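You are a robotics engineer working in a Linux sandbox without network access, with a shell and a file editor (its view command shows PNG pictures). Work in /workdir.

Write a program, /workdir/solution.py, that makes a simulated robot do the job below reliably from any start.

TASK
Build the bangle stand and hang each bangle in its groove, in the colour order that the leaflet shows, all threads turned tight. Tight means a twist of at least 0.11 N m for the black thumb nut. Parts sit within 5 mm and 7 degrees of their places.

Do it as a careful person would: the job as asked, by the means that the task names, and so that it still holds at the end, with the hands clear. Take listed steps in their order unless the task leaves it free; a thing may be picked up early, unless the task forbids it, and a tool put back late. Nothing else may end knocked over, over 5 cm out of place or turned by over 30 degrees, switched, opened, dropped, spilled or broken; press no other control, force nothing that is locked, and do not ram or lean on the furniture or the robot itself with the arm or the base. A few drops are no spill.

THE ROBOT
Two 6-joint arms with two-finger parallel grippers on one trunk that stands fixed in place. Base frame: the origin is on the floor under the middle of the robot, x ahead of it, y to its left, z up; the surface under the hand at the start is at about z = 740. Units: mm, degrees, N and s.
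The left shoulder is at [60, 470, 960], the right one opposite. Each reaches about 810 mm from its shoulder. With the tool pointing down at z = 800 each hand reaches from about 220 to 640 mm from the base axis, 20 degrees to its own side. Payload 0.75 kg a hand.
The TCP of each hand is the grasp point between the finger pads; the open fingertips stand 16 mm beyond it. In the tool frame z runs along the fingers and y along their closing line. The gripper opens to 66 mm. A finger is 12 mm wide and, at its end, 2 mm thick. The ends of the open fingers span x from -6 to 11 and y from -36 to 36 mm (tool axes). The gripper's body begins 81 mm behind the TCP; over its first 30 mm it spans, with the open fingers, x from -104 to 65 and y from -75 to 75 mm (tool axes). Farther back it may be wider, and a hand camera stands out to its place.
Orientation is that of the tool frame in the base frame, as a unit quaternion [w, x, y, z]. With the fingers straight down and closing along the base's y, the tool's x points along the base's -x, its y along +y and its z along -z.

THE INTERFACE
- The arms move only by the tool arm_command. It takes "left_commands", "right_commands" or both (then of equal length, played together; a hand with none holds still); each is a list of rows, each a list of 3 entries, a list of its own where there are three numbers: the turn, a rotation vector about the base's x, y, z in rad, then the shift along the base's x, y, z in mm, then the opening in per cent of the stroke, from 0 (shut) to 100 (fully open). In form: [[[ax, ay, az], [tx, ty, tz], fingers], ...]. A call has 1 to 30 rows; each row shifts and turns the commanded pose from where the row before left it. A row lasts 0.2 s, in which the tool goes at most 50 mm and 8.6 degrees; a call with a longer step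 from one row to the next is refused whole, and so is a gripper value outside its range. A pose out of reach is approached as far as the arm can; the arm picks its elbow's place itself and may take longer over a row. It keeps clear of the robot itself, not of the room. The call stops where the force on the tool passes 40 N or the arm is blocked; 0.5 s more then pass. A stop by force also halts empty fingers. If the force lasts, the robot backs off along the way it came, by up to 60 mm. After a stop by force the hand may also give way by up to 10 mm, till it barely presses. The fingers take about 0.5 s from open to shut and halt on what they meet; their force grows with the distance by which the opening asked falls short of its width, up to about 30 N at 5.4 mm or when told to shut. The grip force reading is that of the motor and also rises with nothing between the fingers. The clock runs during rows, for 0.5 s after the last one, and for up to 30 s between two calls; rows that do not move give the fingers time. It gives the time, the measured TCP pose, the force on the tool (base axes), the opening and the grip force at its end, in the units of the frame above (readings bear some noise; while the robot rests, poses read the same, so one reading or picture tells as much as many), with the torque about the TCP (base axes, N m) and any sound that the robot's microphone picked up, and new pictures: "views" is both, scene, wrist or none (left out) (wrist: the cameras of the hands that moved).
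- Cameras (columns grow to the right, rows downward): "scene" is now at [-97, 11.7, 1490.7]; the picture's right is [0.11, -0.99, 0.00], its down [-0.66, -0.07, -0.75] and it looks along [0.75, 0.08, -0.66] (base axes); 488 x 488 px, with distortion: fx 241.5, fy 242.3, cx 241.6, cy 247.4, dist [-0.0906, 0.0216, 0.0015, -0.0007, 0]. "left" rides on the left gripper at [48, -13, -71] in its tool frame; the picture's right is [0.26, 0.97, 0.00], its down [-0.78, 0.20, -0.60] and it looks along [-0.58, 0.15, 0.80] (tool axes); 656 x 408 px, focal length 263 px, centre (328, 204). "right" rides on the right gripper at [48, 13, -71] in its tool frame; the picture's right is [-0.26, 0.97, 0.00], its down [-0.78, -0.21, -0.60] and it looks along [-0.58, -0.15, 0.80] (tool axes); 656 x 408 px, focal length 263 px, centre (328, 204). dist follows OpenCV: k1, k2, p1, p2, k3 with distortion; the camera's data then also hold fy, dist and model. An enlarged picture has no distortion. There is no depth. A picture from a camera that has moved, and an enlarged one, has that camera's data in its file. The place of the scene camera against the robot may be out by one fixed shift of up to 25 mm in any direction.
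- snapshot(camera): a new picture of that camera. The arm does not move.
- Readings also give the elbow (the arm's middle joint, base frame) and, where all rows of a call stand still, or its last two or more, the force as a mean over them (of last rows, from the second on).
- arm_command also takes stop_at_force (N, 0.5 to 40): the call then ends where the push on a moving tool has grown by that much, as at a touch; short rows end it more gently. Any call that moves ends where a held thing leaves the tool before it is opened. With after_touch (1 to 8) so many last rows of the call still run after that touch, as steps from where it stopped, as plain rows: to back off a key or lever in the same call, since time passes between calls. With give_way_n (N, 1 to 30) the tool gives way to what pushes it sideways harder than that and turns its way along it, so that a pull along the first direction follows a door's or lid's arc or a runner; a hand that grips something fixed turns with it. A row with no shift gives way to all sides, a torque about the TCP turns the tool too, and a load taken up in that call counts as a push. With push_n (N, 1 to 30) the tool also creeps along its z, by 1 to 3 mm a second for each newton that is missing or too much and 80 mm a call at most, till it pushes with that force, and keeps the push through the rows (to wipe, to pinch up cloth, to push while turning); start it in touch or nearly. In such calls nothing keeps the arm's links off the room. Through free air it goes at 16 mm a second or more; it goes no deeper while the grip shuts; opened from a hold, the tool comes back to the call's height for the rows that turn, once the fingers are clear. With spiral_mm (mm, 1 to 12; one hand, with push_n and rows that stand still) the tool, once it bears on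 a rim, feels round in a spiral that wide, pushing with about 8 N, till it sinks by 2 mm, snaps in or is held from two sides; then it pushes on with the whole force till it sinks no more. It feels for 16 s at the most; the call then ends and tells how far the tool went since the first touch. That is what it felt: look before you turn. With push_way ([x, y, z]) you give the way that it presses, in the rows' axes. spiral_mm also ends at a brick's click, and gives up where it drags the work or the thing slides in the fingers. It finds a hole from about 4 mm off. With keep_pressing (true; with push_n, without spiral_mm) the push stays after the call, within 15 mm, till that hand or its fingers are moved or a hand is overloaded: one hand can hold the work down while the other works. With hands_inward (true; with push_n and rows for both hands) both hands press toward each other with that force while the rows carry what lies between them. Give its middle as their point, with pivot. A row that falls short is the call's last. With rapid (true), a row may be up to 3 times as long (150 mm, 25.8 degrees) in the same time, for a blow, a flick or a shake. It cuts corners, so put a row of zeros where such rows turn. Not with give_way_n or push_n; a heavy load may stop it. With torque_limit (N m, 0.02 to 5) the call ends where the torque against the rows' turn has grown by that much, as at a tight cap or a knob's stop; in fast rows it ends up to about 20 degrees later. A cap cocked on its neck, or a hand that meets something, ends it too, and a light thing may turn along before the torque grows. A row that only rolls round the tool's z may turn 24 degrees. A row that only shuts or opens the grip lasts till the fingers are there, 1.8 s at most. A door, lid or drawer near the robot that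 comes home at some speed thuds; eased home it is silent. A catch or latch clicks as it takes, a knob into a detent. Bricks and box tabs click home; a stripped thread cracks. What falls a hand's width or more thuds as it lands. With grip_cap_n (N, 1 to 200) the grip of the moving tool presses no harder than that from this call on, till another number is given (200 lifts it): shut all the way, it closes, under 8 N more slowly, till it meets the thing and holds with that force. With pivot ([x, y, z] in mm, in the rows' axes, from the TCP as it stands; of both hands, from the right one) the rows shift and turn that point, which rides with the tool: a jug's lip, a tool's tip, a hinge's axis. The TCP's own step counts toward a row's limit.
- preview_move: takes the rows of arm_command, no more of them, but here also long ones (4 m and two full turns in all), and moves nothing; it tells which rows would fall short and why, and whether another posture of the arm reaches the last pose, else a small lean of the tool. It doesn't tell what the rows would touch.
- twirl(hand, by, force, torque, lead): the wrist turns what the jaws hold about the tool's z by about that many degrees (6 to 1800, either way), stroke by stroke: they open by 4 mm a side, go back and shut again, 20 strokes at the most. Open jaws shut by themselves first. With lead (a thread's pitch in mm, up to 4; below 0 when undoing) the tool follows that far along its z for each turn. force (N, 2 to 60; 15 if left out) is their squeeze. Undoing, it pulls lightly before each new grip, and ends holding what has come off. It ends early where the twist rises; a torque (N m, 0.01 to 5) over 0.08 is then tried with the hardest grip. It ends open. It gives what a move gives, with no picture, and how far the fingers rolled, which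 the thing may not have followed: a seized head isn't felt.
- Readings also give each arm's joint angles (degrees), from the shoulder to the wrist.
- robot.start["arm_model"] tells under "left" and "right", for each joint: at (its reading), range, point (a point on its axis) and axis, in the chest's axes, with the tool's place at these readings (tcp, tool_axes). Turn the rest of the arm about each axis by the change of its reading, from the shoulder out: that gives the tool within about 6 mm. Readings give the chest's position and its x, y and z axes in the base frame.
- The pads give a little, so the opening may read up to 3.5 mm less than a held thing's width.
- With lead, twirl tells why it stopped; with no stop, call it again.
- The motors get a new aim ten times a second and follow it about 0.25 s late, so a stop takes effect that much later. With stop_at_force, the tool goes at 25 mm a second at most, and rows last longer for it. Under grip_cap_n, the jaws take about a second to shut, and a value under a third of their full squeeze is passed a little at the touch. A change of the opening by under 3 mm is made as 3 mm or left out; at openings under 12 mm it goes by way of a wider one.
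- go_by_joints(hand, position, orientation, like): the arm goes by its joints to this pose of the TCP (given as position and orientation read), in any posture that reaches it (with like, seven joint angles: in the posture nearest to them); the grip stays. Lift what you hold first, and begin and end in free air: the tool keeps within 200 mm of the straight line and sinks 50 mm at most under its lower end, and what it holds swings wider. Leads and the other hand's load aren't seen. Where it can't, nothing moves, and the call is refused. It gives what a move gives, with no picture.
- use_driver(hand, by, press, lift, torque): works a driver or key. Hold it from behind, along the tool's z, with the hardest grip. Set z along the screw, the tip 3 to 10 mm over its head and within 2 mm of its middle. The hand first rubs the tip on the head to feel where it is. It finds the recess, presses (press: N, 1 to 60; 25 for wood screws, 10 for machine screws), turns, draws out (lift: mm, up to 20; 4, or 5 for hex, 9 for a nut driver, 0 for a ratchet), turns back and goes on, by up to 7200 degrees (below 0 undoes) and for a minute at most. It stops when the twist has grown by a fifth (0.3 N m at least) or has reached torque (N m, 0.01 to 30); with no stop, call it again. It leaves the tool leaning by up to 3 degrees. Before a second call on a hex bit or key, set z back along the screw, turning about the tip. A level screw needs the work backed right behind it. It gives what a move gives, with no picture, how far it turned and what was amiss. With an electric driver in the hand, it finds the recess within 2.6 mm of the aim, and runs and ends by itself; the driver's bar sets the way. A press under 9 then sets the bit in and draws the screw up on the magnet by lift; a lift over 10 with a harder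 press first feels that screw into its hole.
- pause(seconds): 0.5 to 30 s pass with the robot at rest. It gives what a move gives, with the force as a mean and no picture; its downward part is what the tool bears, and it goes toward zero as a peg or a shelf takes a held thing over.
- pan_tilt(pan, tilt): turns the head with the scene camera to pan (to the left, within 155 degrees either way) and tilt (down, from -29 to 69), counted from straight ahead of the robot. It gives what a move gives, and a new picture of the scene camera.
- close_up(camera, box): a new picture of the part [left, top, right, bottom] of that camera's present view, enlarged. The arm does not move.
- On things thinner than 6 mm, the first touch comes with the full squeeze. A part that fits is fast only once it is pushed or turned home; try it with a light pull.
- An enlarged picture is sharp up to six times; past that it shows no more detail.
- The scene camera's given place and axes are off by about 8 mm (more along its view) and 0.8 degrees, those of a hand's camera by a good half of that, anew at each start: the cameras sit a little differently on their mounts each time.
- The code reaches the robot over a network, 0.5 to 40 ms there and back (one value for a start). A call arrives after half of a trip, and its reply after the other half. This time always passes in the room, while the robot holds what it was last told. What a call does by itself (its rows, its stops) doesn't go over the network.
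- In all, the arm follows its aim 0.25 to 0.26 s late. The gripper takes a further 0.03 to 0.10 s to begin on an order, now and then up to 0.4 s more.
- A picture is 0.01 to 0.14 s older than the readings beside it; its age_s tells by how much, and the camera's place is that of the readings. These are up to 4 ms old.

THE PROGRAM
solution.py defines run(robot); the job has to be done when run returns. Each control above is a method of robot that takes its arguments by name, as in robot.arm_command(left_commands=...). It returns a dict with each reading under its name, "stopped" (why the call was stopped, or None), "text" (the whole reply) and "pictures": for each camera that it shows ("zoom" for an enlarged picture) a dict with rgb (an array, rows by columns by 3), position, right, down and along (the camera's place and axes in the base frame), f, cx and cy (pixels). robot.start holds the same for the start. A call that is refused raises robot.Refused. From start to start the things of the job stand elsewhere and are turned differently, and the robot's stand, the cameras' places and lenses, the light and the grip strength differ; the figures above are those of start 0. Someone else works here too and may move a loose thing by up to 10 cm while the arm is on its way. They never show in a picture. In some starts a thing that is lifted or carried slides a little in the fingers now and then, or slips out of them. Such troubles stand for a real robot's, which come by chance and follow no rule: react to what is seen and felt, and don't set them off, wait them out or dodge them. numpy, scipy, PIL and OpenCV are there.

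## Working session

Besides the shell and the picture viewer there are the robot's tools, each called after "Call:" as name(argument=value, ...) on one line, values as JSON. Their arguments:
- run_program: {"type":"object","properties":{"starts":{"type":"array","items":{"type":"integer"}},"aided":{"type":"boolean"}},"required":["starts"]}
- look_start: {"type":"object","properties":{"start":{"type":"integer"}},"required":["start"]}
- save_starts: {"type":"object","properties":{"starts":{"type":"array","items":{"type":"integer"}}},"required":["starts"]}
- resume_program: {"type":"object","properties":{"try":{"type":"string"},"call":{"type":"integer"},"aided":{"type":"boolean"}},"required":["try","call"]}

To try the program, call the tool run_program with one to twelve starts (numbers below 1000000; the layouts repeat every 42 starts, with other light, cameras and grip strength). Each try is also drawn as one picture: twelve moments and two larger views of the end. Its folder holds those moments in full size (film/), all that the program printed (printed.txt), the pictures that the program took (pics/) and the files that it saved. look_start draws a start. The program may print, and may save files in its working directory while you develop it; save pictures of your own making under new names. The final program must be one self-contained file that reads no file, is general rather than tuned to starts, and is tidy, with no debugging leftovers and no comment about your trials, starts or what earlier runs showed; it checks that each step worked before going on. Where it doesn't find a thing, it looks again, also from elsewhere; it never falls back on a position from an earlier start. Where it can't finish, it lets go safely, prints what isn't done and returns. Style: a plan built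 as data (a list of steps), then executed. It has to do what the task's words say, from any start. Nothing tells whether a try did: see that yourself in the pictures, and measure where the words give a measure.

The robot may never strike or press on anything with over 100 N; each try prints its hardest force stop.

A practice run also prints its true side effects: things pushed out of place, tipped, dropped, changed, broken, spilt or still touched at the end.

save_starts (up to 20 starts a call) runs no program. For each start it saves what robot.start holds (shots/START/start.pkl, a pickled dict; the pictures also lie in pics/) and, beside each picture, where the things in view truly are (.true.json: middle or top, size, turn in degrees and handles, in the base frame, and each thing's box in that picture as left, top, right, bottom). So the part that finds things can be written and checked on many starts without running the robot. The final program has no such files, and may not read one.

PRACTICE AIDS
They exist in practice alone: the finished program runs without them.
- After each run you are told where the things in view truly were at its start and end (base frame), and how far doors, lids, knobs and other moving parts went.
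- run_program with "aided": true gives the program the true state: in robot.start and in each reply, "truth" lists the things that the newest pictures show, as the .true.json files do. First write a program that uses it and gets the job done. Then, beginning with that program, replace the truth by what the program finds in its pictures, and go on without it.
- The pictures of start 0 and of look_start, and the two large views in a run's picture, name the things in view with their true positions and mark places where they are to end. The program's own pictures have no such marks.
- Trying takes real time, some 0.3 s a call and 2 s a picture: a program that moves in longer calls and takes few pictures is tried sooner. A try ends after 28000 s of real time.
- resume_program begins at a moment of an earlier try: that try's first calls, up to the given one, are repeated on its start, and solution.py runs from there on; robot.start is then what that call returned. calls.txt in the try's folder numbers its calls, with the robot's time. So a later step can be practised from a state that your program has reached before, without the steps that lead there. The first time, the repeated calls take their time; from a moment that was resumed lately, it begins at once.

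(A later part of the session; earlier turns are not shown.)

```bash
cd /workdir; cat src/50_robot.py src/55_planning.py
```

```text
# --------------------------------------------------------- arms and cameras

STICK = rad([0.27, 0.62, 0.3, 0.15, 0.12, 0.3])      # the lag that it takes to move each joint
SAG = rad([0, -0.18, -0.07, -0.8, -1.2, 0])          # the lag that each N m of gravity adds
STIFFNESS = np.array([43, 280, 230, 50, 42, 10.4])   # N m per rad
FULL_OPENING, FULL_GRIP = 66.0, 200.0


def limited(info, noise):
    """The information that is left of a measurement once noise of this covariance is added."""
    return info @ np.linalg.inv(np.eye(len(info)) + noise @ info)


def window(camera, pose, points, margin):
    """The box of a camera's plain picture that holds these points, in the picture's own proportions."""
    local = put(inv(pose), points)
    flat = local[:, :2] / np.maximum(local[:, 2:], 1)
    k1, k2 = camera.get("dist", (0, 0))[:2]
    r2 = np.minimum((flat ** 2).sum(1, keepdims=True), 2)
    pixels = camera["f"] * flat * (1 + k1 * r2 + k2 * r2 ** 2) + [camera["cx"], camera["cy"]]
    size = np.array(camera["rgb"].shape[1::-1], float)
    low, high = np.clip(pixels.min(0), 0, size), np.clip(pixels.max(0), 0, size)
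    pad = 2 * margin * camera["f"] / max(np.median(local[:, 2]), 30)
    half = size / 2 * np.clip(((high - low + pad) / size).max(), 1 / 6, 1)
    middle = np.clip((low + high) / 2, half, size - half)
    return [float(v) for v in np.clip(np.r_[middle - half, middle + half], 0, np.tile(size, 2))]


class Head:
    """The scene camera. It stays still and fixes the frame in which all places are told."""

    def __init__(self, robot):
        self.robot, self.camera = robot, robot.start["pictures"]["scene"]
        self.pose, self.white = camera_pose(self.camera), white_point(self.camera["rgb"])

    def look(self, points, margin=25.0):
        reply = self.robot.close_up(camera="scene", box=window(self.camera, self.pose, points, margin))
        return View(reply["pictures"]["zoom"], self.pose, self.white)


class Arm:
    """One arm with its camera. Poses are true ones: the readings, corrected by what the camera has shown.

    Motions are queued by line, follow and jaws, and run by go.
    """

    def __init__(self, robot, hand):
        self.robot, self.hand = robot, hand
        self.error, self.error_cov, self.sights = NO_ERROR.copy(), np.diag(ERROR_SD ** 2), []
        self.camera = robot.start["pictures"][hand]
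        self.white = white_point(self.camera["rgb"])
        self.opening, self.squeeze, self.lean, self.rows = FULL_OPENING, FULL_GRIP, np.zeros(6), []
        self.load, self.held, self.grasp = None, None, None
        self.read(robot.start)
        self.mount = frame((inv(self.reading) @ camera_pose(self.camera))[:3, :3], [47.8, 12.8 * SIDE[hand], -70.7])
        self.command = self.sent = self.aim(self.q, 0)

    def read(self, reply):
        w, x, y, z = reply[self.hand + "_orientation"]
        self.q = self.end = rad(np.delete(reply[self.hand + "_joint angles"], 2))
        told = frame(Rotation.from_quat([x, y, z, w]).as_matrix(), reply[self.hand + "_position"])
        self.reading = frame(blend(told, links(self.hand, self.q)[-1], 0.5)[:3, :3], told[:3, 3])
        self.width, self.moment = reply[self.hand + "_width"], np.array(reply[self.hand + "_moment"])

    def corrected(self, q, reading):
        return self.links_at(q)[-1] @ inv(links(self.hand, q)[-1]) @ reading

    def links_at(self, q):
        return true_links(self.hand, q, self.error)

    @property
    def pose(self):
        return self.corrected(self.q, self.reading)

    @property
    def shoulder(self):
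        return SHOULDER[self.hand] + self.error[6:9]

    def true_mount(self):
        return self.mount @ frame(rot(self.error[19:22]), self.error[22:25])

    def bodies(self, q=None, width=None):
        """The fingers, palm, forearm and upper arm as (shape, pose) pairs: now, or at other joint angles."""
        frames = self.links_at(self.q if q is None else q)
        tool = self.pose if q is None else frames[-1]
        return [(fingers(round(width or self.width)), tool), (PALM[self.hand], tool),
                (ARM_LINK, frames[2]), (ARM_LINK, frames[1])]

    def joints_for(self, pose):
        """The readings at which the tool truly is at this pose; None if it cannot get there."""
        reading = frame(pose[:3, :3], pose[:3, 3] - self.error[6:9] - 25 * unit(pose[:3, 3] - self.shoulder))
        for _ in range(4):
            q = solve_joints(self.hand, reading)
            if q is None:
                return None
            reading = reading @ inv(self.links_at(q)[-1]) @ pose
        return solve_joints(self.hand, reading)

    def slopes(self, q, point):
        """The twist at a point for a unit turn of each joint."""
        axes, origins = joint_axes(self.hand, self.links_at(q))
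        return np.c_[axes, np.cross(axes, point - origins)].T

    # The camera

    def look(self, points=None, margin=15.0):
        if points is None:
            picture = self.robot.snapshot(camera=self.hand)["pictures"][self.hand]
        else:
            area = window(self.camera, self.pose @ self.true_mount(), points, margin)
            picture = self.robot.close_up(camera=self.hand, box=area)["pictures"]["zoom"]
        view = View(picture, self.pose @ self.true_mount(), self.white)
        view.cover(fingers(round(self.width)), self.pose, 2.0)
        return view

    def sight_fingers(self):
        """Learn how the camera sits on the hand from views of the fingertips against a light ground."""
        for opening in (FULL_OPENING, 26):
            width = self.jaws(opening).go().width
            self.fit_fingers(self.look(put(self.pose, [[3, -width / 2, 12], [3, width / 2, 12]]), 16), width)
        self.opening = FULL_OPENING

    def fit_fingers(self, view, width):
        view.pose, view.blind[:] = self.true_mount(), 0
        tips = Shape(Skin([finger(side, width, 18) for side in (-1, 1)], is_dark, DARK_HUE))
        starts = [shift(*depth * unit(tips.middle - view.eye)) for depth in (-6, 0, 6)]
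        starts = [shift(*put(slide_onto(tips, start, view, 90), tips.middle) - tips.middle) for start in starts]
        guesses = [Guess(tips, start, spread(0.5, 5), view.eye).fit([view], (), (8, 5, 3, 2, 1)) for start in starts]
        guess = max(guesses, key=lambda guess: guess.share)
        if guess.share > 0.7:
            self.sights.append((None, None, inv(guess.pose) @ view.pose, limited(guess.info, spread(0.15, 0.15))))
            self.calibrate()

    def camera_slopes(self, q, reading):
        """The camera's pose (in the tool's frame, if q is None) and its twist for a unit of each error."""
        if q is None:
            camera = self.true_mount()
            return camera, np.c_[np.zeros((6, 19)), np.kron(np.eye(2), camera[:3, :3])]
        camera, frames = self.corrected(q, reading) @ self.true_mount(), self.links_at(q)
        joints = self.slopes(q, camera[:3, 3]).T
        base = np.c_[np.eye(3), np.cross(np.eye(3), camera[:3, 3] - frames[0][:3, 3])]
        slides = [np.r_[0, 0, 0, way] for way in (EX, EY, EZ, frames[1][:3, 2], frames[2][:3, 2], frames[4][:3, 2])]
        sags = joints[1:] * gravity_torque(self.hand, q)[1:, None]
        return camera, np.vstack([joints, slides[:3], base[:2], slides[3:], sags,
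                                  np.kron(np.eye(2), camera[:3, :3].T)]).T

    def sight(self, shape, pose, others=()):
        """Learn the arm's errors from a view of a shape whose pose is known. Returns whether it was seen."""
        noise, (_, slopes) = spread(0.06, 0.35), self.camera_slopes(self.q, self.reading)
        prior = slopes @ self.error_cov @ slopes.T + noise
        doubt = self.camera["f"] * np.sqrt(np.trace(prior[:3, :3]) + np.trace(prior[3:, 3:]) / 200 ** 2)
        view = self.look() if doubt > 6 else self.look(put(pose, shape.corners), 20)
        start = slide_onto(shape, pose, view, min(90, 2.5 * doubt)) if doubt > 6 else pose
        guess = Guess(shape, start, 2 * prior, view.eye)
        guess.fit([view], others, (24, 12, 6, 4, 3) if doubt > 6 else (14, 7, 4, 3))
        if guess.count < 60 or guess.share < 0.45:
            return False
        motion = pose @ inv(guess.pose)
        turn = np.kron(np.eye(2), motion[:3, :3])
        self.sights.append((self.q, self.reading, motion @ view.pose, limited(turn @ guess.info @ turn.T, noise)))
        self.calibrate()
        return True

    def calibrate(self):
        for _ in range(3):
            total, push = np.diag(ERROR_SD ** -2), -self.error / ERROR_SD ** 2
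            for q, reading, measured, info in self.sights:
                camera, slopes = self.camera_slopes(q, reading)
                miss = twist(measured @ inv(camera), camera[:3, 3])
                weight = info / max(1.0, np.sqrt(abs(miss @ info @ miss) / 16))
                total, push = total + slopes.T @ weight @ slopes, push + slopes.T @ weight @ miss
            self.error = self.error + np.linalg.solve(total, push)
        self.error_cov = np.linalg.inv(total)

    # Motion

    def aim(self, q, lean):
        """The command that brings the soft joints to rest at q, each pulled the way that lean says."""
        return links(self.hand, q + SAG * gravity_torque(self.hand, q) + STICK * lean)[-1]

    def towards(self, command, rapid=False):
        """Queue the rows that take the command there."""
        start, (distance, angle) = self.command, apart(self.command, command)
        parts = int(max(distance / 49, angle / 8.5) / (3 if rapid else 1)) + 1
        for part in range(1, parts + 1):
            pose = blend(start, command, part / parts)
            self.rows.append([rotvec(pose @ inv(self.command)).tolist(), (pose - self.command)[:3, 3].tolist(),
                              100 * self.opening / FULL_OPENING])
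            self.command = pose
        return self

    def follow(self, path, rapid=False):
        for q in path:
            self.lean = np.clip((q - self.end) / rad(0.12), -1, 1)
            self.end = q
            self.towards(self.aim(q, self.lean), rapid)
        return self

    def line(self, pose, step=20.0):
        """Queue a straight line; where it leaves the arm's reach, the joints turn evenly instead."""
        here = self.links_at(self.end)[-1]
        distance, angle = apart(here, pose)
        count = int(max(distance / step, angle / min(6.5, step / 2))) + 1
        path = [self.joints_for(blend(here, pose, i / count)) for i in range(1, count + 1)]
        if not within_range(path[-1]):
            self.cancel()
            raise Trouble(f"the {self.hand} arm cannot reach {pose[:3, 3].round()}")
        if not all(within_range(q) for q in path) or np.abs(np.diff([self.end] + path, axis=0)).max() > rad(25):
            path = np.linspace(self.end, path[-1], count + 1)[1:]
        return self.follow(path)

    def wait(self):
        return self.towards(self.command)

    def jaws(self, opening):
        self.opening = float(np.clip(opening, 0, FULL_OPENING))
        return self.wait()

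    def go(self, free=True, **options):
        """Run the queue. After a move through free air, the joints' lag tells where the command really is."""
        before, rows, self.rows = self.q, self.rows, []
        for start in range(0, len(rows), 30):
            reply = self.robot.arm_command(**{self.hand + "_commands": rows[start:start + 30]}, **options)
            self.read(reply)
            if reply["stopped"]:
                self.command = self.sent = self.reading
                raise Trouble(f"the {self.hand} arm was stopped: {reply['stopped']}")
        aimed = solve_joints(self.hand, self.command)
        if free and aimed is not None:
            lag = aimed - self.q - SAG * gravity_torque(self.hand, self.q)
            sliding = (np.abs(self.lean) == 1) & (np.abs(self.q - before) > rad(0.15))
            expected = np.where(sliding, STICK * self.lean, np.clip(lag, -STICK, STICK))
            self.command = links(self.hand, aimed - 0.6 * (lag - expected))[-1]
        self.sent, self.lean = self.command, np.zeros(6)
        if self.load and not self.holds():
            raise Trouble(f"the {self.load.name} has slipped out of the {self.hand} hand")
        return self

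    def holds(self):
        return self.opening == 0 and self.width > 0.3 * self.grasp.width

    def cancel(self):
        self.rows, self.command, self.end = [], self.sent, self.q

    def relax(self):
        """Queue the command under which the arm rests where it is."""
        return self.towards(self.aim(self.q, 0))

    def push(self, pose, force, point):
        """Go to a pose, or press toward it with this force at a point."""
        q = self.joints_for(pose)
        if q is not None:
            strain = self.slopes(q, point)[3:].T @ force / 1000 / STIFFNESS
            self.towards(self.aim(q + strain, np.clip((q - self.q) / rad(0.12), -1, 1))).go(free=False)

    def settle(self, pose, point=None, within=0.8, turn_within=0.8, tries=6, weights=(1, 1, 1), free=True):
        """Nudge the sticking joints till a point that rides with the tool is where it is at this pose."""
        local, extra = np.zeros(3) if point is None else put(inv(pose), point), np.zeros(6)
        scale = np.r_[np.full(3, 1 / rad(turn_within)), 1.5 * np.array(weights) / within]
        for attempt in range(tries + 1):
            here = self.pose
            miss = twist(pose @ inv(here), put(here, local))
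            good = norm(miss[3:] * weights) < within and deg(norm(miss[:3])) < turn_within
            if good or attempt == tries:
                return good
            change, before = fewest_joints(self.slopes(self.q, put(here, local)) * scale[:, None], miss * scale), self.q
            self.lean = np.sign(change)
            self.towards(self.aim(self.q + change + extra * (extra * change > 0), self.lean)).go(free)
            extra = (np.abs(self.q - before) < rad(0.05)) * (extra + np.clip(change, -rad(0.12), rad(0.12)))

    def grip(self, force=FULL_GRIP):
        """Shut the jaws, and tell how wide they stay."""
        options = {} if force == self.squeeze else {"grip_cap_n": force}
        self.squeeze = force
        return self.jaws(0).go(free=False, **options).width


def fewest_joints(slopes, miss):
    """The change of the joints that makes up for a miss; each joint that moves adds some scatter of its own."""
    options = []
    for choice in range(1, 64):
        used, change = (choice >> np.arange(6)) & 1 == 1, np.zeros(6)
        part = slopes[:, used]
        change[used] = np.linalg.solve(part.T @ part + np.eye(used.sum()) / rad(3) ** 2, part.T @ miss)
        options.append((norm(slopes @ change - miss) ** 2 + norm(part * rad(0.1)) ** 2, change))
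    return min(options, key=first)[1]


# ---------------------------------------------------------------- planning

ROOMY = 45.0             # a gap that needs no further thought
LONGEST_REACH = 602.0    # from the shoulder to the wrist
STANDOFF = 45.0          # how far the tool stays back along its fingers before and after a grasp
PARK = {"left": tool_pose([290, 440, 1060]), "right": tool_pose([290, -430, 1060])}


class Space:
    """What an arm has to keep clear of: things as (shape, pose) pairs, the table and the side wall."""

    def __init__(self, things):
        self.points = np.vstack([put(pose, shape.points) for shape, pose in things]).T.copy()
        self.broad = [(shape, inv(pose)) for shape, pose in things if shape.radius > 130]

    def gap(self, shape, pose):
        corners = put(pose, shape.corners)
        low, high = corners.min(0), corners.max(0)
        close = self.points.T[((self.points > low[:, None] - ROOMY) & (self.points < high[:, None] + ROOMY)).all(0)]
        gaps = [other.gap(put(back, corners)) for other, back in self.broad]
        return min(ROOMY, low[2] - TABLE, low[1] - WALL_Y, shape.gap(put(inv(pose), close)) if len(close) else ROOMY, *gaps)


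def moving_bodies(arm, q):
    bodies = arm.bodies(q, max(arm.width, arm.opening))[:3]
    return bodies + ([(arm.load.shape, bodies[0][1] @ arm.held)] if arm.load else [])


def raised(arm, q, back, height):
    """The joints with the tool drawn back, and it and its load lifted to a height; nearer in, if that needs it."""
    tool = arm.links_at(q)[-1]
    lowest = min(put(pose, shape.corners)[:, 2].min() for shape, pose in moving_bodies(arm, q)) - back * tool[2, 2]
    tool = shift(z=max(0, height - lowest)) @ tool @ shift(z=-back)
    inward = unit((arm.shoulder - put(tool, -HAND * EZ)) * [1, 1, 0])
    options = (arm.joints_for(shift(*pull * inward) @ tool) for pull in range(0, 150, 10))
    return next((option for option in options if within_range(option)), q)


def paced(arm, vias):
    """Joint angles for each row of a move through vias, gathering and losing speed at its ends."""
    fine = np.vstack([np.linspace(a, b, 10, endpoint=False) for a, b in zip(vias, vias[1:])] + [vias[-1]])
    poses = [links(arm.hand, q)[-1] for q in fine]
    rows = np.cumsum([0] + [max(np.divide(apart(a, b), (44, 7.6))) for a, b in zip(poses, poses[1:])])
    steps = np.arange(int(rows[-1]) + 3)
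    speeds = np.minimum(1, np.minimum((steps + 1) / 2.5, (len(steps) - steps) / 4))
    return np.array([np.interp(np.cumsum(speeds) / speeds.sum() * rows[-1], rows, angles) for angles in fine.T]).T


def route(space, arm, goal, margin):
    """A path of joint angles to a pose that keeps a margin from everything, or as much of it as its ends allow."""
    end = arm.joints_for(goal)
    if not within_range(end):
        raise Trouble(f"the {arm.hand} arm cannot reach {goal[:3, 3].round()}")
    ends = [(np.array([space.gap(*body) for body in moving_bodies(arm, q)]), arm.links_at(q)[-1]) for q in (arm.q, end)]

    def shortfall(path, worst_allowed):
        worst, samples = 0.0, np.vstack([path, (path + np.vstack([arm.q, path[:-1]])) / 2])
        for q in samples[np.argsort(np.arange(len(samples)) % 5, kind="stable")]:
            bodies = moving_bodies(arm, q)
            needs = np.min([gaps - 2 + 0.2 * apart(bodies[0][1], pose)[0] for gaps, pose in ends], axis=0).clip(None, margin)
            worst = max(worst, (needs - [space.gap(*body) for body in bodies]).max())
            if worst >= worst_allowed:
                break
        return worst

    best = (0.6 * margin, None)
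    for detour, back, height in product(([], [arm.joints_for(PARK[arm.hand])]), (0, 60), (820, 880, 935, 985, 1040)):
        path = paced(arm, [arm.q, raised(arm, arm.q, back, height), *detour, raised(arm, end, back, height), end])
        best = min(best, (shortfall(path, best[0]), path), key=first)
        if best[0] <= 0:
            break
    if best[1] is None:
        raise Trouble(f"the {arm.hand} arm has no clear way to {goal[:3, 3].round()}")
    return best[1]


def reach_cost(arm, wrists):
    reach = norm(wrists - arm.shoulder, axis=-1)
    return np.where(reach < LONGEST_REACH, (np.maximum(reach - 540, 0) / 32) ** 2, np.inf)


def strain(arm, tools, tilt=0.0):
    """A rough cost of tool poses, for a long reach and for a slant other than the one wanted."""
    slant = deg(np.arccos(np.clip(-tools[..., 2, 2], -1, 1)))
    return reach_cost(arm, tools[..., :3, 3] - HAND * tools[..., :3, 2]) + ((slant - tilt) / 40) ** 2


def tightness(space, arm, tools, opening):
    """The cost of passing through tool poses, for what comes near the arm; infinite if it cannot be done."""
    cost = 0.0
    for shape, enough in ((PALM[arm.hand], 20), (fingers(opening), 7)):
        gap = enough
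        for tool in tools:
            gap = min(gap, space.gap(shape, tool))
            if gap < enough / 25:
                return np.inf
        cost += 0.8 * (enough / gap - 1)
    joints = [arm.joints_for(tool) for tool in tools[:3]]
    if not all(within_range(q, 4) and space.gap(*arm.bodies(q)[2]) > 15 for q in joints):
        return np.inf
    if np.ptp(joints, axis=0).max() > rad(60):
        return np.inf
    return cost + 0.5 * (np.abs(joints)[:, [3, 5]].max() / rad(150)) ** 4


class Visit:
    """The ways in which an arm can hold a part at one pose, by grasp and symmetry.

    way is the shift that takes the part from there into free air.
    """

    def __init__(self, space, arm, pose, way, symmetries, grasps, taking=False, tilt=0.0):
        self.space, self.arm, self.way, self.symmetries, self.grasps = space, arm, way, symmetries, grasps
        holds = np.array([grasp.pose @ grasp.lean if taking else grasp.pose for grasp in grasps])
        self.tools = pose @ np.array(symmetries)[None] @ holds[:, None]
        self.cost = np.max([strain(arm, tools, tilt) for tools in
                            (self.tools, shift(*way) @ self.tools, self.tools @ shift(z=-STANDOFF))], axis=0)
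        self.cost += np.array([grasp.cost * taking for grasp in grasps])[:, None]
        self.examined = np.zeros(self.cost.shape, bool)

    def examine(self, grasp, symmetry):
        tool = self.tools[grasp, symmetry]
        tools = [tool, shift(*self.way) @ tool, tool @ shift(z=-STANDOFF), tool @ shift(z=-STANDOFF / 2)]
        tools += [shift(*share * self.way) @ tool for share in np.linspace(0, 1, int(norm(self.way) / 25) + 2)[1:-1]]
        self.cost[grasp, symmetry] += tightness(self.space, self.arm, tools, self.grasps[grasp].opening)
        self.examined[grasp, symmetry] = True


Choice = namedtuple("Choice", "cost arm grasp symmetries")
NO_CHOICE = Choice(np.inf, None, None, None)


def choose(*visits, effort=4000):
    """The cheapest grasp that serves all these visits of one arm, with the symmetry for each."""
    for count in range(effort + 1):
        surcharge = np.inf if count == effort else 0.015 * count
        costs = [visit.cost + np.where(visit.examined, 0, surcharge) for visit in visits]
        totals = sum(cost.min(1) for cost in costs)
        grasp = totals.argmin()
        if totals[grasp] == np.inf:
            return NO_CHOICE
        best = [(visit, cost[grasp].argmin()) for visit, cost in zip(visits, costs)]
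        unknown = [(visit, index) for visit, index in best if not visit.examined[grasp, index]]
        if not unknown:
            return Choice(totals[grasp], visits[0].arm, visits[0].grasps[grasp],
                          [visit.symmetries[index] for visit, index in best])
        unknown[0][0].examine(grasp, unknown[0][1])
```

```bash
cd /workdir; cat src/60_bench.py
```

```text
# --------------------------------------------------------------- the bench

ON_TABLE = spread([0.02, 0.02, 4], [8, 8, 0.05])
LOOSE = spread([3, 3, 5], [4, 4, 3])
OWN_SLACK, WATCHER_SLACK, HEAD_SLACK = spread(0.4, 1.3), spread(0.3, 1.0), spread(0.15, 0.7)
SURE, LIKELY = 1.28, 1.15      # scores of a find: its likeness and the share of its outline, added
WORK_AREA = np.array([[x, y, TABLE] for x in (200, 850) for y in (-560, 560)])


def square(centre, half, height=0.0):
    return centre + np.array(list(product((-half, half), (-half, half), (0, height))))


def is_darker(colour):
    light = colour.min(-1)
    return light < 0.6 * np.percentile(light, 80)


def brightening(grey):
    rise = np.log((np.roll(grey, -2, 1) + 10) / (np.roll(grey, 2, 1) + 10))
    return rise * (np.roll(grey, -3, 1) > 0.6 * np.percentile(grey, 80))


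def dark_line(grey):
    return 1 - grey / np.maximum(np.minimum(np.roll(grey, 2, 1), np.roll(grey, -2, 1)), 30)


class Part:
    """A part of the job. pose is None while it is lost, and seen is where it last was; place is where it is mounted."""

    def __init__(self, name, seen):
        self.name, self.kind, self.shape = name, KINDS[name], KINDS[name].shape
        self.pose, self.seen, self.place = None, seen, None

    def lose(self, seen):
        self.pose, self.seen, self.place = None, seen, None


class Bench:
    """The robot, and what it knows of the things on the table."""

    def __init__(self, robot):
        self.head, self.arms = Head(robot), [Arm(robot, hand) for hand in SIDE]
        self.foot = Part("foot", WORK_AREA.mean(0))
        self.parts, self.fixtures, self.edge, self.watchers = [self.foot], [], None, set()

    def other(self, arm):
        return next(other for other in self.arms if other is not arm)

    def arm_near(self, point):
        return min(self.arms, key=lambda arm: norm(arm.shoulder - point))

    def mounted(self, name):
        return next((part for part in self.parts if part.place == name), None)

    def target(self, name):
        return self.mounted(PLACES[name].parent).pose @ PLACES[name].offset

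    def things(self, *without):
        without += tuple(arm.load for arm in self.arms)
        return self.fixtures + [(part.shape, part.pose) for part in self.parts
                                if part.pose is not None and part not in without]

    def ground(self, point):
        """The height of what there is to lie on at a point."""
        for shape, pose in self.things():
            if shape in (TRAY, FOOT) and (np.abs(put(inv(pose), point)[:2]) < shape.corners[2, :2]).all():
                return pose[2, 3]
        return TABLE

    # Getting about

    def space(self, arm, *without):
        return Space(self.things(*without) + self.other(arm).bodies())

    def travel(self, arm, pose, margin=20.0):
        path = route(self.space(arm), arm, pose, margin)
        self.watchers.discard(arm)
        arm.follow(path).go()

    def viewpoint(self, arm, target, options):
        """The first pose that is open to an arm, of those from which its camera sees a target below its fingers."""
        space = self.space(arm)
        for azimuth, elevation, distance in options:
            pose = tool_pose([0, 0, 0], azimuth + 180, 74 - elevation)
            eye = target + distance * (np.cos(rad(elevation)) * heading(azimuth) + np.sin(rad(elevation)) * EZ)
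            pose[:3, 3] = eye - put(pose, arm.mount[:3, 3])
            q = arm.joints_for(pose)
            if within_range(q, 6) and min(space.gap(*body) for body in moving_bodies(arm, q)) > 30:
                return pose
        raise Trouble(f"the {arm.hand} camera has nowhere to look from")

    def watch(self, arm):
        """Set an idle arm's camera where it sees the stand from the side, under the other hand."""
        if arm in self.watchers:
            return
        side, along = -SIDE[arm.hand], yaw_of(self.foot.pose[:3, 0])

        def cost(option):
            azimuth, elevation, distance = option
            blocked = max(0, 28 - abs(wrap(2 * (azimuth - along))) / 2)
            return abs(side * azimuth - 105) / 20 + blocked / 5 + abs(elevation - 30) / 8 + abs(distance - 420) / 60

        options = sorted(product(side * np.arange(75, 146, 10), (30, 38, 46), (350, 390, 420, 460)), key=cost)
        arm.opening = FULL_OPENING
        self.travel(arm, self.viewpoint(arm, put(self.foot.pose, [16, 0, 80]), options))
        self.locate_foot()
        arm.sight(FOOT, self.foot.pose, self.things(self.foot) + self.other(arm).bodies())
        self.watchers.add(arm)

    def park(self, *arms):
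        for arm in arms:
            if apart(arm.pose, PARK[arm.hand])[0] > 40:
                self.travel(arm, PARK[arm.hand])

    # Looking

    def look(self, camera, points, margin=25.0, slack=EXACT):
        view = camera.look(points, margin)
        view.slack = slack
        for arm in self.arms:
            for shape, pose in arm.bodies() if arm is not camera else []:
                view.cover(shape, pose, 1.5)
        return view

    def views(self, arm, points, margin):
        """Views from a working arm's own camera, the head and the other arm, if that is watching."""
        cameras = [(arm, OWN_SLACK), (self.head, HEAD_SLACK)]
        cameras += [(watcher, WATCHER_SLACK) for watcher in self.watchers if watcher is not arm]
        return [self.look(camera, points, margin, slack) for camera, slack in cameras]

    def search_foot(self, doubt):
        """A fit of the foot from scratch, with its holes and its slot where the picture is dark."""
        middle = shift(500 if self.edge is None else self.edge[0, 3] + 270, 0, FOOT_TOP - 6)
        score, rough = find_rectangle(self.look(self.head, WORK_AREA, 0), is_wood, FOOT_HALF + 2, 200, 24,
                                      middle, (220, 300), 4.0, range(0, 180, 4))
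        view, others = self.look(self.head, put(rough, FOOT.corners), 30), self.things(self.foot)
        pose = Guess(FOOT, shift(z=6) @ rough, doubt).fit([view], others, (24, 12, 6)).pose
        marks = [[x, 0, 0] for x in HOLE_X.values()] + [[SLOT_X, y, 0] for y in (-24, 0, 24)]
        pose = min((pose, pose @ turned(z=180)), key=lambda p: sample(view.image, view.project(put(p, marks))).mean())
        guess = Guess(FOOT, pose, doubt).fit([view], others, (8, 4, 3, 3))
        if score < 0.3 or guess.share < 0.55:
            raise Trouble("the foot is not in sight")
        return guess

    def locate_foot(self, expected=None):
        """Look whether the foot is where it should be, else search for it. What is mounted on it goes along."""
        expected = self.foot.pose if expected is None else expected
        view, others = self.look(self.head, put(expected, FOOT.corners), 20), self.things(self.foot)
        if view.shows(view.project(put(expected, FOOT.points))).mean() < 0.3:
            return
        starts = [expected @ level([x, y, 0], yaw) for yaw, x, y in product((0, -7, 7), (0, -14, 14), (0, -14, 14))]
        guess = best_fit((Guess(FOOT, start, ON_TABLE).fit([view], others, (14, 10, 5, 2)) for start in starts), 0.6)
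        if guess.share < 0.45:
            guess = self.search_foot(ON_TABLE)
        motion = level(guess.pose[:3, 3] * [1, 1, 0] + FOOT_TOP * EZ, yaw_of(guess.pose[:3, 0])) @ inv(self.foot.pose)
        if not near(motion @ self.foot.pose, self.foot.pose, 0.8, 0.4):
            for part in self.parts:
                if part.place:
                    part.pose = motion @ part.pose

    def identify(self, part, view, spot, reach, starts=()):
        """The score and the pose of the best fit of a part in a view, lying within reach of a spot."""
        others, kind = self.things(part), part.kind
        centre = np.r_[spot[:2], self.ground(spot)]
        starts = list(starts) + [pose for _, pose in search(view, part.shape, kind.rests, centre, reach, others)]
        starts += [pose @ kind.flip for pose in starts if kind.flip is not None]
        guesses = [Guess(part.shape, pose, LOOSE).fit([view], others, (8, 4, 2)) for pose in starts]
        guesses = [guess for guess in guesses if guess.count > 12 and self.vacant(part, guess.pose)]
        if not guesses:
            return 0.0, None
        counts = np.array([guess.count for guess in guesses])
        scores = likeness(view, part.shape, [guess.pose for guess in guesses], others) + [g.share for g in guesses]
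        best = (scores + 0.3 * counts / counts.max() + [hollowness(view, g.shape, g.pose) for g in guesses]).argmax()
        return scores[best], guesses[best].pose

    def vacant(self, part, pose):
        """Whether a part at this pose would have its middle clear of all other parts."""
        middle = put(pose, [part.shape.middle])
        return all(shape.gap(put(inv(place), middle)) > 2 for shape, place in self.things(part)[len(self.fixtures):]
                   if not part.place)

    def find(self, part, camera, centre, reach):
        """Search a square of the table for a part, with a closer look at whatever may be it."""
        centre, best, spots = np.r_[centre[:2], (TABLE + TRAY_FLOOR) / 2], (LIKELY, None), []
        view = self.look(camera, square(centre, reach, 30), 10)
        for _, rough in search(view, part.shape, part.kind.rests, centre, reach, self.things(part), 6):
            spot = put(rough, part.shape.middle)
            if best[0] < SURE and self.vacant(part, rough) and all(norm(spot - seen) > 12 for seen in spots):
                close = self.look(camera, put(rough, part.shape.corners), 25)
                best = max(best, self.identify(part, close, spot, 20), key=first)
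                spots.append(spot)
        part.pose = best[1]
        return part.pose is not None

    def find_from_above(self, part, centre):
        arm, target = self.arm_near(centre), np.r_[centre[:2], TABLE]
        azimuths = yaw_of(arm.shoulder - centre) + np.array([0, -30, 30])
        with suppress(Trouble):
            self.travel(arm, self.viewpoint(arm, target, product(azimuths, (75, 65, 55, 45), (330, 400))))
            if self.find(part, arm, centre, 140):
                return True
        self.park(arm)
        return False

    def seek(self, part):
        """Find a lost part, with the head and with the hands' cameras: near where it was, then all over."""
        self.park(*self.arms)
        self.locate_foot()
        tiles = [np.array([self.edge[0, 3] + x, y, TABLE]) for x in (130, 380) for y in (-390, -130, 130, 390)]
        tiles.sort(key=lambda tile: norm(tile - part.seen))
        for spots in ([part.seen], tiles):
            if (any(self.find(part, self.head, spot, 150) for spot in spots)
                    or any(self.find_from_above(part, spot) for spot in spots[:4])):
                return

    def sight_part(self, arm, part):
        """Where an arm's own camera sees a part that it is about to take."""
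        middle = put(part.pose, part.shape.middle)
        view = self.look(arm, put(part.pose, part.shape.corners), 18)
        guess = Guess(part.shape, part.pose, LOOSE).fit([view], self.things(part), (16, 12, 6, 3, 2))
        if guess.share > 0.6 and (part.kind.flip is None or part.place):
            return guess.pose
        score, pose = self.identify(part, view, middle, 25, [guess.pose])
        if score < LIKELY - 0.25:
            part.lose(middle)
            raise Trouble(f"the {part.name} is no longer where it was")
        return likest(part.kind, pose, part.pose)

    def supports(self, name):
        """Guesses of the mounted parts by which a place is told."""
        names = [PLACES[name].parent] + [name.replace("nut", "roll")] * (PLACES[name].part == "nut")
        doubts = {"foot": spread([0.02, 0.02, 0.5], [1, 1, 0.05]), "post": spread([1.5, 1.5, 1.5], 0.6), "roll": spread(2, 2)}
        parts = [self.mounted(support) for support in names]
        return parts, [Guess(part.shape, part.pose, doubts[part.name.split()[-1]]) for part in parts]

    def measure(self, arm, part, pose, name, doubt):
        """Fit a part near a place, together with what carries that place, in all cameras at once.

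        Returns its guess, and the motion that takes true places to those of the arm's own camera.
        """
        parts, guesses = self.supports(name)
        guess = Guess(part.shape, pose, doubt, put(pose, part.shape.middle))
        entry = put(self.target(name), part.shape.corners[part.shape.corners[:, 2].argmin()] * EZ)
        points = np.vstack([put(pose, part.shape.corners), square(entry, 16, 20)])
        drifts = match([guess] + guesses, self.views(arm, points, 14), self.things(part, *parts), (16, 16, 8, 4, 2))
        for support, fitted in zip(parts, guesses):
            if fitted.share > 0.3:
                support.pose = fitted.pose
        return guess, drifts[0]

    def measure_load(self, arm, name):
        guess, _ = self.measure(arm, arm.load, arm.pose @ arm.held, name, spread(2.5, 2.5))
        if guess.share < 0.4:
            view = self.look(arm, put(guess.start, guess.shape.corners), 25)
            pose = Guess(guess.shape, guess.start, spread(10, 6), arm.pose[:3, 3]).fit([view], (), (30, 20, 10, 5, 3)).pose
            guess, _ = self.measure(arm, arm.load, pose, name, spread(2.5, 2.5))
        if guess.share < 0.25:
            raise Trouble(f"the {arm.load.name} is not seen in the {arm.hand} hand")
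        arm.held = inv(arm.pose) @ guess.pose

    def misfit(self, name, height=0.0):
        """How far the part in a place is from it, or from a height over it, in mm and degrees."""
        part, target = self.mounted(name), self.target(name) @ shift(z=height)
        return apart(likest(part.kind, part.pose, target), target)

    def glimpse(self, arm, part):
        """Whether a part shows near where it should be, when looked at from close by."""
        middle = put(part.pose, part.shape.middle)
        azimuths = yaw_of(arm.shoulder - middle) + np.array([0, -35, 35, -70, 70])
        self.travel(arm, self.viewpoint(arm, middle, product(azimuths, (55, 40, 70), (200, 260, 330))))
        view = self.look(arm, put(part.pose, part.shape.corners), 30)
        guesses = [Guess(part.shape, part.pose @ shift(y=y), spread(5, 5)).fit([view], self.things(part), (14, 8, 4, 2))
                   for y in (0, -10, 10, -20, 20)]
        best = max(guesses, key=lambda guess: guess.count)
        part.pose = best.pose if best.share > 0.4 else part.pose
        return best.share > 0.4

    def inspect(self, arm, name):
        """Measure the part in a place anew. Returns the motion from true places to those of the arm's camera."""
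        part = self.mounted(name)
        guess, drift = self.measure(arm, part, part.pose, name, spread(3, 3))
        if guess.share < 0.3 and not self.glimpse(arm, part):
            part.lose(part.pose[:3, 3])
            raise Trouble(f"the {part.name} is not in its place")
        if guess.share < 0.3:
            return IDENTITY
        part.pose = likest(part.kind, guess.pose, self.target(name))
        return drift
```

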